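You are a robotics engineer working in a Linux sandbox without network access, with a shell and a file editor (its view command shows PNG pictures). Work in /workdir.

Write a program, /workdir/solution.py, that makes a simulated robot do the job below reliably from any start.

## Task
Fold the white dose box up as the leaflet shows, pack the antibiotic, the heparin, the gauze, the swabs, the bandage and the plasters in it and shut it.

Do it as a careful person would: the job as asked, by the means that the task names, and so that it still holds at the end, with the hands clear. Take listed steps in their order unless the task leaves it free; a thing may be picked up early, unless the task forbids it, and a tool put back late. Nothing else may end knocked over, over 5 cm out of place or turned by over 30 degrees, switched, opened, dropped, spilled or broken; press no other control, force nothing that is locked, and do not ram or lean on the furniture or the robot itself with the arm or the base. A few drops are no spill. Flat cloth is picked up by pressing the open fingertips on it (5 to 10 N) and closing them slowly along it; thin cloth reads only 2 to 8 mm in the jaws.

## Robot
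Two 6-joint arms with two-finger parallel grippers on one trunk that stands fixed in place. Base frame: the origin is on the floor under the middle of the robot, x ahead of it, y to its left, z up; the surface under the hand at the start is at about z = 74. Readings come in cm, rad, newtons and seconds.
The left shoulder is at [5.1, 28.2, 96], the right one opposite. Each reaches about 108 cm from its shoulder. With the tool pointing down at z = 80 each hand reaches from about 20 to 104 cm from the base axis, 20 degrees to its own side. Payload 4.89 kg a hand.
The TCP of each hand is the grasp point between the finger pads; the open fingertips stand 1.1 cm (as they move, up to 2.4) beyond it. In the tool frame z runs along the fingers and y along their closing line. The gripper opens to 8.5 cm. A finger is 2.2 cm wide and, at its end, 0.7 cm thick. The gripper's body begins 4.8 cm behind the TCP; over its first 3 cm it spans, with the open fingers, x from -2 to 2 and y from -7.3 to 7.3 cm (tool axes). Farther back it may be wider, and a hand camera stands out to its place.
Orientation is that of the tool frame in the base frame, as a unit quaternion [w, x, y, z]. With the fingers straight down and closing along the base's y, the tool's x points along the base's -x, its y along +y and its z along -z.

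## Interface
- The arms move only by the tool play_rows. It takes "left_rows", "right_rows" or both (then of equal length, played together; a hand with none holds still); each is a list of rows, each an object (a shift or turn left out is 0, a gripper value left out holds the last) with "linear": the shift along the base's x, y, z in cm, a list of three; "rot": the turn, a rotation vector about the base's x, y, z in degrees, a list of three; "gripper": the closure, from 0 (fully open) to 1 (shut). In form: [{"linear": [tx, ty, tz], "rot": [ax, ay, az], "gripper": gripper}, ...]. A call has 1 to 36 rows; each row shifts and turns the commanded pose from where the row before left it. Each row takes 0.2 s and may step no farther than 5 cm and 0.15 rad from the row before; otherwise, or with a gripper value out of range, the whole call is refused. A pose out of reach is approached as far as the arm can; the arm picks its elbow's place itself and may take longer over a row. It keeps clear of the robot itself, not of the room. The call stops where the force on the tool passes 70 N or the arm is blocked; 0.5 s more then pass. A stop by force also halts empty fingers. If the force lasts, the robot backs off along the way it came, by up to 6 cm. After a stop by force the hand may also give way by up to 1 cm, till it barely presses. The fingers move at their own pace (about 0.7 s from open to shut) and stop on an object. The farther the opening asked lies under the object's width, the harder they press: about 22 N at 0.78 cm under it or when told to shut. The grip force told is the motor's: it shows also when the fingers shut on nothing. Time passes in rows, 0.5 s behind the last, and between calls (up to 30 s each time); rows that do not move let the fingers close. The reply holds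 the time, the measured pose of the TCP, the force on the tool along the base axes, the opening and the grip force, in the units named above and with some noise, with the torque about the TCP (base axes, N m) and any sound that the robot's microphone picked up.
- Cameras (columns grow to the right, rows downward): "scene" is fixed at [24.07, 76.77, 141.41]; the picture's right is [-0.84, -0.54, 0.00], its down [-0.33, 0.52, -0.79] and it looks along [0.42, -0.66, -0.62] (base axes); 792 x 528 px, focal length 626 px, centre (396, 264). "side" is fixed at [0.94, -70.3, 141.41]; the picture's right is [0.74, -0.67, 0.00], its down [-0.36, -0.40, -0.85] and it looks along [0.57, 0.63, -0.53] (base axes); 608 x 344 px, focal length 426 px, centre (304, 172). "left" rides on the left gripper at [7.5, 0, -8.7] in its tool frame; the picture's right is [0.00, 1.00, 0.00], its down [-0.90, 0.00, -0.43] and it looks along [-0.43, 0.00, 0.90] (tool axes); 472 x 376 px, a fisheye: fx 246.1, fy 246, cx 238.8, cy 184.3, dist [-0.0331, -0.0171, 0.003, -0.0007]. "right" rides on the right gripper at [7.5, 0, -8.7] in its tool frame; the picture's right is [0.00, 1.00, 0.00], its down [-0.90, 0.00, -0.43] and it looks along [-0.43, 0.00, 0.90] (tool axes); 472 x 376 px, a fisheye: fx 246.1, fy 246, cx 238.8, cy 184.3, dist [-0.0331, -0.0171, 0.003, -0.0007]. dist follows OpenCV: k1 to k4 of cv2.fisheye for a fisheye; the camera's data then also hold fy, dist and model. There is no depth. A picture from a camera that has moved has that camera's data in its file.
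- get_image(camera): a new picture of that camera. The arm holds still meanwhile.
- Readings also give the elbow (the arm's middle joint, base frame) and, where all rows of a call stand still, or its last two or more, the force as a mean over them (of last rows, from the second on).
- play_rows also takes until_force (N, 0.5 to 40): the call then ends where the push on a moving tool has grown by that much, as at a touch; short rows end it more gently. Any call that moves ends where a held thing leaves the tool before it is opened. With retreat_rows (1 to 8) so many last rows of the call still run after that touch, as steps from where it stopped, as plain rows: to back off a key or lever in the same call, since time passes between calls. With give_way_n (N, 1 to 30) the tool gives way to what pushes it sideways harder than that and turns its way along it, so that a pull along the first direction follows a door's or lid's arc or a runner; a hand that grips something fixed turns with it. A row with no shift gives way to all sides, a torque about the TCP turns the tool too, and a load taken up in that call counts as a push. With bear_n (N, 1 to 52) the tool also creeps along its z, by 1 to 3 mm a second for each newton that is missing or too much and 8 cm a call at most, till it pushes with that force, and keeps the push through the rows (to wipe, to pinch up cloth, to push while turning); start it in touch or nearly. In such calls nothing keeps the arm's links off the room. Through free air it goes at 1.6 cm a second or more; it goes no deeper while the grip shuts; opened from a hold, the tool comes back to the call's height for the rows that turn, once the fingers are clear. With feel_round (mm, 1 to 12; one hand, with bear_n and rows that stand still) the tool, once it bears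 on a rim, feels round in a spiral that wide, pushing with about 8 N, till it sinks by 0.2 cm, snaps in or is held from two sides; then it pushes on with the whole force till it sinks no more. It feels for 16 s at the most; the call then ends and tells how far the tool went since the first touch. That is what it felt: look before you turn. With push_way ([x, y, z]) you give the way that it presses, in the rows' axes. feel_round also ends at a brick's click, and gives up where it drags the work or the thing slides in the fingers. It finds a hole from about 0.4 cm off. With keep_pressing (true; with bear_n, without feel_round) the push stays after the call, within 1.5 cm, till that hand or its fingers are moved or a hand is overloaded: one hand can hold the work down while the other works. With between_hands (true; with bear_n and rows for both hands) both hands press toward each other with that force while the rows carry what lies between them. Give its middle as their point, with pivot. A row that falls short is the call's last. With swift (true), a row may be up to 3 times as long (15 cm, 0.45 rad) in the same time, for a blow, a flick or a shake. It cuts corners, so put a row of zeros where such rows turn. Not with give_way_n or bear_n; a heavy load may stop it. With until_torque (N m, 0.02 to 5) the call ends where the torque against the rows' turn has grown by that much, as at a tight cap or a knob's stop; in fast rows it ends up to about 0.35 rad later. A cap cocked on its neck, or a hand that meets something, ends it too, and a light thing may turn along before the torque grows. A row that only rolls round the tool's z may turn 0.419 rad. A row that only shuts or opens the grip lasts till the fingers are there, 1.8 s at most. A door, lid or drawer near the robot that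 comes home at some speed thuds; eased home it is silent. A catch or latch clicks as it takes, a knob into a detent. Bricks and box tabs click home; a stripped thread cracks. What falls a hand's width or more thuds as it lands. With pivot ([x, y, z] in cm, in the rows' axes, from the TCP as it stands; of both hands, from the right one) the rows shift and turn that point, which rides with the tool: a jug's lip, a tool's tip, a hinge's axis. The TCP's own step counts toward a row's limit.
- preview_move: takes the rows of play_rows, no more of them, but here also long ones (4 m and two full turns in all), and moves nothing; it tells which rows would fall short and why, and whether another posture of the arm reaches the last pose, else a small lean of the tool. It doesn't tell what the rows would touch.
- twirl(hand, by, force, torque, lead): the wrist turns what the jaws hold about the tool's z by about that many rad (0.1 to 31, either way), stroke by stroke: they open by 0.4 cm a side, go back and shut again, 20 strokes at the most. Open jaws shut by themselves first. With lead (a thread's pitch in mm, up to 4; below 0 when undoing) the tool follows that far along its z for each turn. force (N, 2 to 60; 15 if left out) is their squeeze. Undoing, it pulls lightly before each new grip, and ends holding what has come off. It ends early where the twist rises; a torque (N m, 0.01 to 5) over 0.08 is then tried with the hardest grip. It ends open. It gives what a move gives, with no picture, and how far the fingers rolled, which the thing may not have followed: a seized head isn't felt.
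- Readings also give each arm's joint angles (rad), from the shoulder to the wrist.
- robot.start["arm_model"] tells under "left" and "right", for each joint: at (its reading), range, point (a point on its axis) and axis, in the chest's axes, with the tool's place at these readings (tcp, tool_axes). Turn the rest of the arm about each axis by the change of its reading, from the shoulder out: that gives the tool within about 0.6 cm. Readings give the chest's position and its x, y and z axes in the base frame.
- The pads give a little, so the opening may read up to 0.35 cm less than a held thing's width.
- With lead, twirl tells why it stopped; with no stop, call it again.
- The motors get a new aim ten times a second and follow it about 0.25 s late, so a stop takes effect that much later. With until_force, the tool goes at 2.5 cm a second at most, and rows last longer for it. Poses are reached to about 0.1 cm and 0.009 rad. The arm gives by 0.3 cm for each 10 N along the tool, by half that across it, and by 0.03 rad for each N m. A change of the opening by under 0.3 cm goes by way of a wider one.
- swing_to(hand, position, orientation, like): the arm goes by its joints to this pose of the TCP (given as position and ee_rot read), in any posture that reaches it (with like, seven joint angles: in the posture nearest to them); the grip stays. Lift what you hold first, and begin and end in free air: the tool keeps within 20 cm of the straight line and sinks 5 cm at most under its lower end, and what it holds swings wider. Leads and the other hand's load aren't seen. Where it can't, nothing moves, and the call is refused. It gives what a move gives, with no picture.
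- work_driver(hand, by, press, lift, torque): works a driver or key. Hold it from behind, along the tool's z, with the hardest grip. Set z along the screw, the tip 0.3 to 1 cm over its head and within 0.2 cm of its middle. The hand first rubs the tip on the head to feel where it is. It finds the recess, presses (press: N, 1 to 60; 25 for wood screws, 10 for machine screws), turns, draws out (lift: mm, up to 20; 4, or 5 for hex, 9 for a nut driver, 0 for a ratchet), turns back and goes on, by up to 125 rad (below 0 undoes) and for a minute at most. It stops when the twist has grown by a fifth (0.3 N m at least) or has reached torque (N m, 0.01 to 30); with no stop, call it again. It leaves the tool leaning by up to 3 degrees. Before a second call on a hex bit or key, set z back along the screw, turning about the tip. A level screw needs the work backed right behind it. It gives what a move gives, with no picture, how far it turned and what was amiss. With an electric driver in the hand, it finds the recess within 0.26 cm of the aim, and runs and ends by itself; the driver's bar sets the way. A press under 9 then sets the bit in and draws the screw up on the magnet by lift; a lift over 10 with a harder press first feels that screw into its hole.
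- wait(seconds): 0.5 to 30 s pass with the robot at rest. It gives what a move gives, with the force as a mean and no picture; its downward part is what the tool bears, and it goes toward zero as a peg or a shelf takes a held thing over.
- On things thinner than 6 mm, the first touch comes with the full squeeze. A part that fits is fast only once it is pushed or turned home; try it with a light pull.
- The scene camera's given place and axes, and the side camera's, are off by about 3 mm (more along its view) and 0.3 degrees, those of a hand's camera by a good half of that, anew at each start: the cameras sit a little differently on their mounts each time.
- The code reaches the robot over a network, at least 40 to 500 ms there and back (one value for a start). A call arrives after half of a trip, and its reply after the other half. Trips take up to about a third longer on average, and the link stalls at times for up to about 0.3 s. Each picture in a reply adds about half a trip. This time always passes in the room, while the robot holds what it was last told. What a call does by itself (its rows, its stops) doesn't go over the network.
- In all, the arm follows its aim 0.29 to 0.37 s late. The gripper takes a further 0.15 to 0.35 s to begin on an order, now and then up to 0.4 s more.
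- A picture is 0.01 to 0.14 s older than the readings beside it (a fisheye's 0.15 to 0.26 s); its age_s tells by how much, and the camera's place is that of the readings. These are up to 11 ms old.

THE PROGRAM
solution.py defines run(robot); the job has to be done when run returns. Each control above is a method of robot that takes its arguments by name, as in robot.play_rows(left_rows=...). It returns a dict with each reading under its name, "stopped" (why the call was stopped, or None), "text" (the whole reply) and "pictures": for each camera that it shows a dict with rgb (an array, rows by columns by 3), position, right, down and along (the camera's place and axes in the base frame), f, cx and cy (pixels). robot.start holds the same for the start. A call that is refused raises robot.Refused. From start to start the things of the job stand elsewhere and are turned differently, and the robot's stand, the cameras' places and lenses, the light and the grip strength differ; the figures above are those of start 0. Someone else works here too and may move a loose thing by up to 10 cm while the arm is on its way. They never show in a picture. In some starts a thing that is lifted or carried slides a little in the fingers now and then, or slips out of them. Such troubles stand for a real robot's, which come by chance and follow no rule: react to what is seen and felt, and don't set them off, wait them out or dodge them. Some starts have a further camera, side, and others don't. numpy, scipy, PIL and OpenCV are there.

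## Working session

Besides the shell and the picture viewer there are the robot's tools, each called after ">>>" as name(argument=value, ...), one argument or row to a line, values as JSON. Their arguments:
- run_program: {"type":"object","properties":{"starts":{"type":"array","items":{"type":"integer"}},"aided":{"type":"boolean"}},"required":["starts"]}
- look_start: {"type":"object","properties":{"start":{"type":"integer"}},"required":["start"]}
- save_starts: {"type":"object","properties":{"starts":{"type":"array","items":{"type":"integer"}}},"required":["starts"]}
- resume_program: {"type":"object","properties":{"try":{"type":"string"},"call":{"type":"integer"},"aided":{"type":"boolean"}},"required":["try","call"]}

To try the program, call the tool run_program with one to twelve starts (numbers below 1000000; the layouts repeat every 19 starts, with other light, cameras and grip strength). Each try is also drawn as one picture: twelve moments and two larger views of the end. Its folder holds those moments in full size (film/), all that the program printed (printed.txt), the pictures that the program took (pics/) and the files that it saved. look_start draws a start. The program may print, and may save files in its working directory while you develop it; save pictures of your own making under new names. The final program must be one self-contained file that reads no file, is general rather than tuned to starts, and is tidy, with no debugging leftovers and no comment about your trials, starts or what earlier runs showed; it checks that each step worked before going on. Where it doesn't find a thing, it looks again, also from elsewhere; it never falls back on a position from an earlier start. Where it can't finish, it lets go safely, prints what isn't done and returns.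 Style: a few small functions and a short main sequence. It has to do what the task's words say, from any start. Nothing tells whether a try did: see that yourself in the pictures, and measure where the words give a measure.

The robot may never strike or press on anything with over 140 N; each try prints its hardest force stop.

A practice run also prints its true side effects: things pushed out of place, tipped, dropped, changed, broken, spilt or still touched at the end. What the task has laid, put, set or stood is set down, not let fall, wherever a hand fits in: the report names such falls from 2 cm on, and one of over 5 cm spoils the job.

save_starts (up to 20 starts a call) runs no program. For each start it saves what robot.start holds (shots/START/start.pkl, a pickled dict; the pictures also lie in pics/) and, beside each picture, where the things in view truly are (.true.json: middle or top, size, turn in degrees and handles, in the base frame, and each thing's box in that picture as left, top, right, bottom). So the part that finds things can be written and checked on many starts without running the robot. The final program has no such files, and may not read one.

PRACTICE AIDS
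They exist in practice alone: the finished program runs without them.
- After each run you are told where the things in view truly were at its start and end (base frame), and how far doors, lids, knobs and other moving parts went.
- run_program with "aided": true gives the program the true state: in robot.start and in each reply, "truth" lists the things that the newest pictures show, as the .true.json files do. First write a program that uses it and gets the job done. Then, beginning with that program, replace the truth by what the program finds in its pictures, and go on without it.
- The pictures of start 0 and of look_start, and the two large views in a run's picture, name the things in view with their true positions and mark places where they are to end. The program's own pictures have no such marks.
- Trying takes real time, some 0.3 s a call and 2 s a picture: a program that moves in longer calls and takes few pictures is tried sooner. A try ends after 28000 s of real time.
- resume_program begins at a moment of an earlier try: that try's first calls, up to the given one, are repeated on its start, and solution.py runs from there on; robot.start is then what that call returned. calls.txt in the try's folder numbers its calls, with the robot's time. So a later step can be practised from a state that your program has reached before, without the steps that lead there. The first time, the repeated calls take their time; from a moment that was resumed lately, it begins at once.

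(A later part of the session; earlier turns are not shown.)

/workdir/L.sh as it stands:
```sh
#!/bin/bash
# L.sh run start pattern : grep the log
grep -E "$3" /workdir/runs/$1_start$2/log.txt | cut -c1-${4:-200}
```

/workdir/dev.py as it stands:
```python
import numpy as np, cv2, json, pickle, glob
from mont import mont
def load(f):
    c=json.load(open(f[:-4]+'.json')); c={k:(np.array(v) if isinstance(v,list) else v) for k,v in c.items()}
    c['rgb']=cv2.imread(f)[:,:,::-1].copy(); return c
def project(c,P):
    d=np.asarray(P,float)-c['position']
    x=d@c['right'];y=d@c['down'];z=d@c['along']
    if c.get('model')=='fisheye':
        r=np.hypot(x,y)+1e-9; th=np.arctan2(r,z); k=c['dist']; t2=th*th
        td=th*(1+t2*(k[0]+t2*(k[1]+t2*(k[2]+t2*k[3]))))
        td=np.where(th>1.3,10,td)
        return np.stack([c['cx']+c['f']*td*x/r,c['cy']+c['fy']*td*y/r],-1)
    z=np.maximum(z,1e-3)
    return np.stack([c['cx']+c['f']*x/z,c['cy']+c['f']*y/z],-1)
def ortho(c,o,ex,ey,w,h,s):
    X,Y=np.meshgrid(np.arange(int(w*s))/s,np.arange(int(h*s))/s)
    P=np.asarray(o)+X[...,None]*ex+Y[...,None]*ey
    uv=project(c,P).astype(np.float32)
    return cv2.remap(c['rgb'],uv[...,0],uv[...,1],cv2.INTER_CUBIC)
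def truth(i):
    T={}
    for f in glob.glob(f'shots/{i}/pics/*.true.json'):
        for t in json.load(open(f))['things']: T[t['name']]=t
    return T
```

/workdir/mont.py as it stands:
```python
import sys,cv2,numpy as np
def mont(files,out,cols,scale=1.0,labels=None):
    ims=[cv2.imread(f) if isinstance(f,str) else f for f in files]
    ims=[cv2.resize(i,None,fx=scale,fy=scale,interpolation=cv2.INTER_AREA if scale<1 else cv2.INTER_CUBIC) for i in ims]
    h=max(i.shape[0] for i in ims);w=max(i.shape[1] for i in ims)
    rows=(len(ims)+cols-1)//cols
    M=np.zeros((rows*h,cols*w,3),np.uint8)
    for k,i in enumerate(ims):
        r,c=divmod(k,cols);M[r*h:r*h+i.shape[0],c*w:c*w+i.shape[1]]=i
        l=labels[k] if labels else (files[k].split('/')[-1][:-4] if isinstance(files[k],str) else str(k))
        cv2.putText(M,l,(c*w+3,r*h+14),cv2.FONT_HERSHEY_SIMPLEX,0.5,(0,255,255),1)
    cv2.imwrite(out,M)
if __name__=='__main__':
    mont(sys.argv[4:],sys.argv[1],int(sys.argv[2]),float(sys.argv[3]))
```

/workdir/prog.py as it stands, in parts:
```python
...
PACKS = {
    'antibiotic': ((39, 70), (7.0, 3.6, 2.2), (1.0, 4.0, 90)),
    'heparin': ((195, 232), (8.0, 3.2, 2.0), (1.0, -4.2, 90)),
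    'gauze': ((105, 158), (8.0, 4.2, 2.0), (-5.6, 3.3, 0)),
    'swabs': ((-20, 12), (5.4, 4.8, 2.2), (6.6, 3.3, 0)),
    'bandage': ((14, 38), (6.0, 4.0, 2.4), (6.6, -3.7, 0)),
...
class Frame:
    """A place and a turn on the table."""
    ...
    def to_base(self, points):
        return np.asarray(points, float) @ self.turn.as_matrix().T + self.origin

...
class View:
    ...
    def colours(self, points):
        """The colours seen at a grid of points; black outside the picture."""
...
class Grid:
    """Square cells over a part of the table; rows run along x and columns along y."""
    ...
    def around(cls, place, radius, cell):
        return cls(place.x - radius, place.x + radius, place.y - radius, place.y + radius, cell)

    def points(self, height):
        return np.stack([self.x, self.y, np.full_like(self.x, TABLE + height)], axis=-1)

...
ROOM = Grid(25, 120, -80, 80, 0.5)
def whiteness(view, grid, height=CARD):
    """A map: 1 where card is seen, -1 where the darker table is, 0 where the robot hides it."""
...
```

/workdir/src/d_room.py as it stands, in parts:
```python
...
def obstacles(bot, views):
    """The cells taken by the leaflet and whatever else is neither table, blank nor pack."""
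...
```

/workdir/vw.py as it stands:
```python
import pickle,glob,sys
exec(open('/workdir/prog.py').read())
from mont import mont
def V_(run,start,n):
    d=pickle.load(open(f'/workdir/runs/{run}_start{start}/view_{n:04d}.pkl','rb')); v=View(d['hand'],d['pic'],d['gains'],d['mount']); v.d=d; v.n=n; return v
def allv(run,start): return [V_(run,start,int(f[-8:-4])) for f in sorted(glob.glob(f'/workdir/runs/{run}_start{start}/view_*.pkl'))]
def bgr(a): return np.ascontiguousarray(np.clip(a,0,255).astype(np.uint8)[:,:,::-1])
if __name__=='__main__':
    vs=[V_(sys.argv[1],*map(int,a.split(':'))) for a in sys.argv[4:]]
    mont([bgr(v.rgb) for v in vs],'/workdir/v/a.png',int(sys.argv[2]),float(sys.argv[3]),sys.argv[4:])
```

View /workdir/v/a.png

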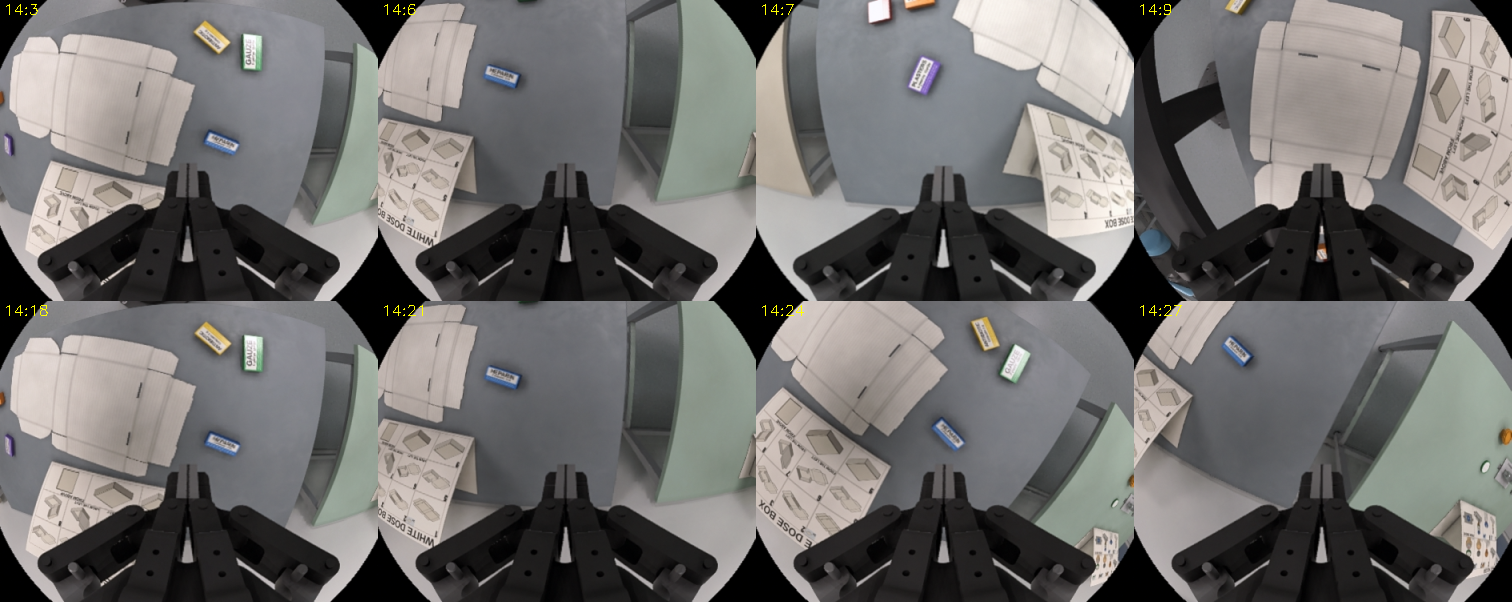

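```bash
cd /workdir && ./L.sh 043 16 "^#(7[6-9]|[89][0-9]|1[0-9][0-9]) " 175 | sed -E 's/ o0\.0[01]//; s/err\(/e(/' | grep -v -E "look|rise"
```

```text
#76 103.9 park:405 l(-3.87 32.03 23.84) F(0.2 -0.1 0.7) | e(-0.00 -0.01 -0.0)  
#77 107.2 pin:704 r(-0.23 -1.05 11.84) F(0.2 -0.1 -0.8) o0.03 | e(-0.00 -0.01 -0.1)  
#78 108.6 pin:705 r(-0.24 -1.01 0.98) F(0.2 -1.1 -0.1) o0.03 | e(-0.00 -0.01 -0.1)  
#79 111.0 pin:706.hold_down50 r(-0.13 -1.00 0.40) F(-14.3 -3.8 51.9) o0.03 | e(-0.00 -0.01 -0.0)  
#82 117.0 pry:722 l(18.58 2.06 0.55) F(0.5 -0.2 0.1) | e(-0.02 -0.06 -0.0)  
#83 118.7 pry:723.bear5 l(18.57 2.04 0.02) F(-0.8 0.1 6.3) | e(-0.02 -0.06 -0.0)  
#84 121.3 pry:727.bear16 l(17.50 2.10 0.04) F(13.4 -2.5 3.5) | e(-0.02 -0.06 -0.0)  
#85 125.6 pry:728 l(15.80 2.14 4.05) F(12.9 -1.0 5.6) | e(-0.02 -0.16 -0.1) ls49 
#86 129.0 crease:744 l(9.08 0.34 2.92) F(11.9 0.5 5.8) | e(-0.02 -0.16 -0.1) ls141 lfe-11 lbe-11 
#87 134.6 crease:745.wait l(8.97 0.34 2.83) F(9.1 0.6 4.1) r(-0.16 -0.93 0.40) F(-11.6 -2.3 50.6) o0.03 | e(-0.02 -0.16 -0.1) ls143 lfe-18 lbe-18 
#88 136.6 crease:747 l(14.44 0.94 8.94) F(-0.3 -0.4 -0.1) | e(-0.02 -0.16 -0.1) ls83 lfe-5 lbe-5 
#92 142.9 pry:722 l(-18.23 1.67 0.49) F(0.3 -0.0 -0.4) | e(-0.00 -0.11 -0.1) ls83 lbe-5 
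#93 144.6 pry:723.bear5 l(-18.28 1.70 0.02) F(-2.9 2.3 6.1) | e(-0.00 -0.11 -0.1) ls83 lbe-5 
#94 147.2 pry:727.bear16 l(-17.56 1.64 0.01) F(-16.0 -0.4 11.2) | e(-0.00 -0.11 -0.2) ls83 lbe-5 
#95 151.6 pry:728 l(-15.81 1.65 3.70) F(-14.3 2.4 6.8) | e(-0.30 -0.10 0.1) rs44 ls83 lbe-5 
#96 154.9 crease:744 l(-8.95 0.57 3.08) F(-6.1 2.7 5.7) | e(-0.30 -0.10 0.2) rs138 rfe-6 ls83 rbe-6 lbe-5 
#97 160.6 crease:745.wait l(-8.85 0.58 3.03) F(-5.2 2.8 5.7) r(0.17 -0.96 0.39) F(-0.8 -1.1 50.2) o0.03 | e(-0.30 -0.10 0.2) rs139 rfe-9 ls83 rbe-9 lbe-5 
#98 162.7 crease:747 l(-14.46 0.85 9.41) F(-0.5 -0.2 0.6) | e(-0.30 -0.10 0.2) rs81 ls83 lbe-5 
#100 165.2 pin:705 r(-0.28 -4.93 0.60) F(-0.5 0.8 0.4) o0.03 | e(-0.17 1.20 -0.1) rs81 ls83 lbe-5 
#101 167.5 pin:706.hold_down45 r(-0.19 -4.95 0.39) F(-13.8 -1.4 44.4) o0.03 | e(-0.17 1.20 -0.2) rs81 ls83 lbe-5 
#105 177.6 fold_ear:774 l(-11.00 6.52 3.03) F(-0.5 0.0 0.5) o5.05 | e(0.03 -0.09 -0.1) rfe141 rs81 ls83 lbe-5 
#106 181.2 fold_ear:775 l(-10.23 5.54 3.07) F(-2.4 0.3 0.2) o1.88 | e(0.03 -0.09 -0.1) rfe162 rs93 ls83 lbe-5 
#107 183.5 fold_ear:777 l(-10.19 5.45 11.20) F(-0.3 -0.2 0.0) o1.99 | e(0.03 -0.09 -0.2) rfe90 rs81 ls83 lbe-5 
#108 188.8 fold_ear:774 l(11.23 6.58 2.96) F(-0.2 1.2 0.6) o5.04 | e(0.03 -0.09 -0.0) lfe144 ls81 rs81 lbe-5 
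#109 192.4 fold_ear:775 l(10.48 5.51 3.15) F(0.6 -0.2 -0.2) o1.78 | e(0.03 -0.09 -0.0) lfe163 ls89 rs81 lbe-5 
#110 194.6 fold_ear:777 l(10.38 5.61 11.27) F(-1.2 0.0 0.0) o1.90 | e(-0.07 -0.08 -0.0) lfe90 rs81 ls83 lbe-5 rfe90 
#114 203.3 pry:722 l(-0.32 22.54 0.58) F(0.3 -0.3 0.1) | e(0.04 -0.07 -0.1) rs81 ls83 lbe-5 
#115 205.0 pry:723.bear5 l(-0.32 22.59 0.04) F(-1.0 -0.5 5.4) | e(0.04 -0.07 -0.1) rs81 ls83 lbe-5 
#116 207.6 pry:727.bear16 l(-0.31 21.89 0.02) F(-2.1 15.3 9.1) | e(0.04 -0.07 -0.1) rs81 ls83 lbe-5 
#117 212.3 pry:728 l(-0.32 19.57 4.43) F(2.8 10.6 9.2) | e(-0.06 0.14 -0.1) iw38 wt18 rs81 ls83 rfe90 
#118 214.3 curl_inner_wall:810 l(0.07 22.27 1.33) F(0.3 0.5 -0.1) | e(-0.06 0.14 -0.1) iw15 wt5 rs81 ls83 lbe-5 
#119 218.2 curl_inner_wall:812 l(-0.09 15.15 3.54) F(0.3 2.0 2.5) | e(-0.06 0.14 -0.1) iw108 wt13 rfe90 lfe90 rs81 ls83 
#120 220.8 curl_inner_wall:814 l(-0.06 20.04 7.99) F(0.0 0.1 -0.4) | e(-0.06 0.14 -0.1) iw55 wt6 rs81 ls83 lbe-5 
#121 223.7 raise_front_wall:830 l(-0.14 16.51 2.15) F(0.2 -0.1 0.3) o3.46 | e(-0.06 0.14 -0.2) iw55 wt6 rfe90 lfe90 rs81 ls83 
#122 225.7 raise_front_wall:831 l(-0.07 16.52 2.18) F(0.0 0.4 -0.5) o0.28 | e(-0.06 0.14 -0.2) iw55 wt6 fw1 rfe90 lfe90 rs81 ls83 
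#123 229.0 raise_front_wall:834 l(-0.08 14.71 5.30) F(-1.3 0.8 0.3) o0.28 | e(-0.06 0.04 -0.1) iw55 wt6 fw30 rfe90 lfe90 rs81 ls83 
#124 231.6 raise_front_wall:836 l(0.07 14.78 10.22) F(0.5 0.4 -0.4) o3.48 | e(-0.06 0.04 -0.1) iw54 wt6 fw23 rs81 ls83 lfe90 
#125 235.8 raise_front_wall:839 l(-0.20 17.37 1.50) F(0.8 0.6 -0.5) o0.02 | e(-0.06 0.04 -0.2) iw54 wt6 fw23 rfe90 rs81 lfe90 ls83 
#126 239.3 raise_front_wall:840 l(-0.10 10.97 5.19) F(-1.0 2.9 -2.3) o0.02 | e(-0.06 0.04 -0.2) wt6 iw54 fw88 rfe90 lfe90 rs81 ls83 
#127 241.9 roll_inner_wall:850 l(-0.11 6.92 7.58) F(0.2 1.4 1.9) o0.02 | e(-0.06 0.04 -0.1) iw72 wt8 fw85 rfe90 lfe90 rs81 ls83 
#128 244.2 roll_inner_wall:852 l(0.10 5.49 4.69) F(1.7 -0.7 9.3) o0.02 | e(-0.06 0.04 -0.2) iw102 wt13 fw91 lfe91 rfe91 rs81 ls83 
#129 247.3 roll_inner_wall:855.bear10 l(0.07 5.64 4.24) F(0.7 -0.6 9.2) o0.02 | e(-0.06 0.04 -0.2) iw109 wt15 fw91 lfe91 rfe91 rs83 ls83 
#130 250.5 roll_inner_wall:855.bear16 l(0.10 5.83 3.44) F(0.2 -3.9 11.4) o0.02 | e(-0.06 0.04 -0.2) iw115 wt22 fw90 lfe90 rfe90 rs84 ls84 
#131 253.7 roll_inner_wall:855.bear24 l(0.04 6.31 1.26) F(0.8 -6.0 6.7) o0.02 | e(-0.06 0.04 -0.1) iw118 fw90 wt43 rfe90 lfe90 rs87 ls87 
#132 256.0 roll_inner_wall:860.bear12 l(-0.04 7.16 0.90) F(-0.4 -5.6 -2.1) o0.02 | e(-0.06 0.04 -0.1) iw123 fw90 wt48 rfe90 lfe90 rs87 ls87 
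#133 258.4 roll_inner_wall:861.bear18 l(-0.07 7.84 0.76) F(1.8 -15.7 -5.7) o0.02 | e(-0.06 -0.06 -0.2) iw122 fw91 wt57 rfe90 lfe90 rs88 ls88 
#134 260.1 roll_inner_wall:862.bear16 l(-0.13 7.94 0.80) F(2.1 -15.5 -8.5) o0.02 | e(-0.06 -0.06 -0.4) iw121 fw91 wt58 rfe90 lfe90 rs88 ls88 
#135 262.5 roll_inner_wall:863.hold_down25 l(-0.03 7.95 0.41) F(-6.2 -11.0 25.4) o0.02 | e(-0.07 -0.16 -0.4) iw120 fw90 wt59 rfe90 lfe90 rs88 ls88 
#140 272.2 seat_tabs:874 r(-8.73 9.32 7.51) F(-0.7 -1.1 0.4) o0.03 | e(0.09 0.11 -0.2) iw120 fw90 wt59 rfe90 lfe90 rs88 ls88 
#141 274.3 seat_tabs:876.bear8 r(-8.69 9.37 6.55) F(-0.0 2.2 6.5) o0.03 | e(0.09 0.11 -0.2) iw120 fw90 wt59 rfe90 lfe90 rs88 ls88 
#142 276.5 seat_tabs:876.bear16 r(-8.73 9.36 6.47) F(-1.0 0.6 16.8) o0.03 | e(0.09 0.11 -0.2) iw119 fw90 wt60 rfe90 lfe90 rs88 ls88 
#143 278.6 seat_tabs:876.bear26 r(-8.69 9.43 6.43) F(-0.9 -0.5 26.4) o0.03 | e(0.09 0.11 -0.2) iw118 fw90 wt61 rfe90 lfe90 rs88 ls88 
#144 280.8 seat_tabs:876.bear36 r(-8.68 9.50 6.38) F(-2.9 0.8 36.2) o0.03 | e(0.09 0.11 -0.3) iw118 fw90 wt61 rfe90 lfe90 rs88 ls88 
#145 282.9 seat_tabs:876.bear44 r(-8.68 9.71 6.15) F(-0.4 3.6 43.8) o0.03 | e(0.09 0.11 -0.3) iw118 fw90 wt61 rfe90 lfe90 rs88 ls88 
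#146 284.7 seat_tabs:880 r(-13.00 -0.30 7.35) F(-0.0 -0.9 -1.0) o0.03 | e(-0.21 0.13 -3.3) iw119 fw90 wt61 rs88 lfe90 rfe90 ls88 
#147 286.6 seat_tabs:874 r(-8.74 8.99 7.69) F(-0.3 -0.1 -0.5) o0.03 | e(-0.21 0.13 -3.1) iw119 fw90 wt61 rfe90 lfe90 rs88 ls88 
#148 288.8 seat_tabs:876.bear16 r(-8.71 9.06 6.41) F(0.6 0.5 14.0) o0.03 | e(-0.21 0.13 -3.0) iw119 fw90 wt61 rfe90 lfe90 rs88 ls88 
#149 291.0 seat_tabs:876.bear30 r(-8.71 9.33 6.14) F(1.2 5.3 28.7) o0.03 | e(-0.21 0.13 -3.0) iw119 fw90 wt61 rfe90 lfe90 rs88 ls88 
#150 293.1 seat_tabs:876.bear44 r(-8.72 9.36 6.13) F(-0.6 3.6 43.6) o0.03 | e(-0.21 0.03 -3.1) iw118 fw90 wt61 rfe90 lfe90 rs88 ls88 
#151 294.9 seat_tabs:880 r(-12.91 -0.50 7.49) F(0.4 -0.2 0.4) o0.03 | e(-0.41 0.06 -5.6) iw119 fw90 wt61 rs88 lfe90 rfe90 ls88 
#152 296.9 seat_tabs:874 r(-8.78 9.73 7.43) F(0.0 0.2 0.4) o0.03 | e(-0.41 0.06 -5.6) iw119 fw90 wt61 rfe90 lfe90 rs88 ls88 
#153 299.0 seat_tabs:876.bear16 r(-8.77 9.79 5.63) F(-0.4 0.2 16.2) o0.03 | e(-0.41 0.06 -5.7) iw119 fw90 wt61 rfe90 lfe90 rs88 ls88 
#154 301.2 seat_tabs:876.bear30 r(-8.76 9.81 5.62) F(-1.1 -0.3 30.3) o0.03 | e(-0.41 0.06 -5.7) iw119 fw90 wt61 rfe90 lfe90 rs88 ls88 
#155 303.3 seat_tabs:876.bear44 r(-8.75 9.81 5.62) F(-1.8 -2.4 44.7) o0.03 | e(-0.41 0.06 -5.7) iw119 fw90 wt61 rfe90 lfe90 rs88 ls88 
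#156 305.1 seat_tabs:880 r(-13.08 -0.13 7.69) F(0.0 0.3 -0.5) o0.03 | e(-0.41 0.06 -5.7) iw119 fw90 wt61 rs88 lfe90 rfe90 ls88 
```

```bash
cd /workdir && cat > t3.py <<'EOF'
from vw import *
from dev import truth
ims=[]
for s in (0,5,9,14,16,6):
    vs=[v for v in allv('043',s) if 'find_blank' in v.d['caller']][4:8]
    class B: pass
    b=B(); b.box=Frame(*vs[0].d['box']); T=truth(s); b.packs={k:Frame(*T[k]['centre'][:2],T[k]['yaw']) for k in PACKS}
    mos=np.zeros((*ROOM.x.shape,3),np.float32)
    for v in vs:
        c=v.colours(ROOM.points(0)); w=whiteness(v,ROOM,0)
        m=(w<0)|((w>0)&(mos.sum(2)==0)); mos[m]=c[m]
    im=bgr(mos); t=obstacles(b,vs); 
    cont,_=cv2.findContours(t.astype(np.uint8),cv2.RETR_LIST,cv2.CHAIN_APPROX_NONE); cv2.drawContours(im,cont,-1,(0,0,255),1)
    ims.append(im[::-1,::-1].copy())
mont(ims,'v/a.png',3,1.7,['0','5','9','14','16','6'])
EOF
python3 t3.py
```

```text
(no output)
```

View /workdir/v/a.png

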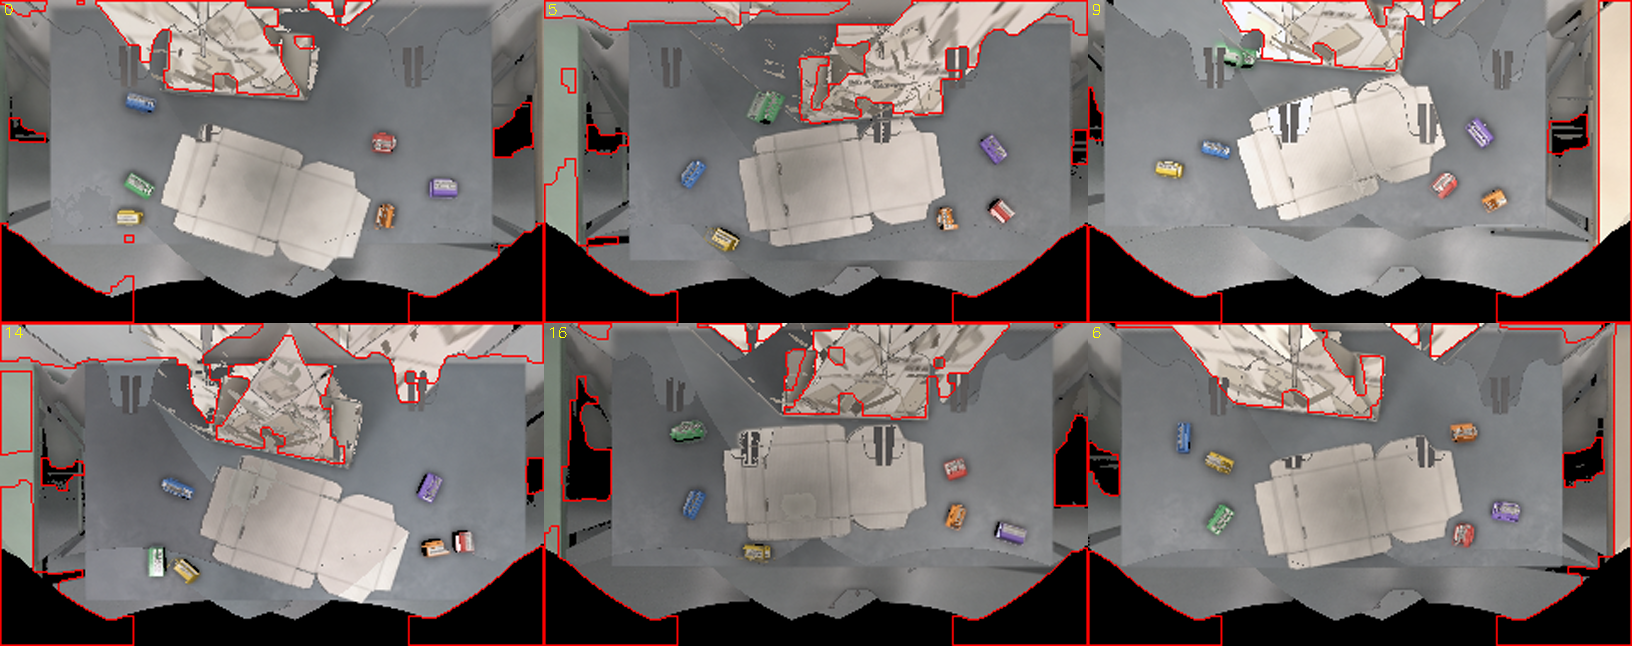

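```bash
cd /workdir && cat > t4.py <<'EOF'
from vw import *
from dev import truth
ims=[];lab=[]
for s,n,name in ((14,3,'gauze'),(14,24,'gauze'),(14,7,'swabs'),(14,4,'swabs'),(5,19,'plasters'),(5,22,'plasters'),(5,25,'plasters'),(5,28,'plasters')):
    try: v=V_('043',s,n)
    except Exception: print('no',s,n); continue
    T=truth(s)[name]; F=Frame(*T['centre'][:2],T['yaw']); g=Grid.around(F,7,0.07)
    c=v.colours(g.points(PACKS[name][1][2])); ims.append(bgr(c)); lab.append(f'{s}:{n}')
    L,W,H=PACKS[name][1]; P=F.to_base([[(0,sg*(W/2-0.35),H) for sg in(1,-1)]]); h=cv2.cvtColor(v.colours(P),cv2.COLOR_RGB2HSV)[0]
    print(s,n,name,h.round(2).tolist(),'table',np.median(cv2.cvtColor(c,cv2.COLOR_RGB2HSV).reshape(-1,3),axis=0).round(2),v.gains.round(2))
mont(ims,'v/a.png',8,1,lab)
EOF
python3 t4.py | sed -E 's/([0-9]\.[0-9]{2})[0-9]+/\1/g'
```

```text
14 3 gauze [[353.89, 0.03, 202.24], [148.75, 0.11, 117.90]] table [2.30e+02 5.00e-02 1.45e+02] [0.99 0.99 1.03]
14 24 gauze [[193.36, 0.00, 240.41], [132.75, 0.11, 190.08]] table [2.31e+02 5.00e-02 1.34e+02] [0.99 0.99 1.03]
14 7 swabs [[257.05, 0.02, 257.83], [357.95, 0.23, 177.41]] table [2.16e+02 5.00e-02 1.37e+02] [0.99 0.98 1.01]
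14 4 swabs [[2.90, 0.10, 205.24], [2.80, 0.64, 142.25]] table [2.13e+02 7.00e-02 1.32e+02] [0.99 0.98 1.01]
no 5 19
no 5 22
no 5 25
no 5 28
```

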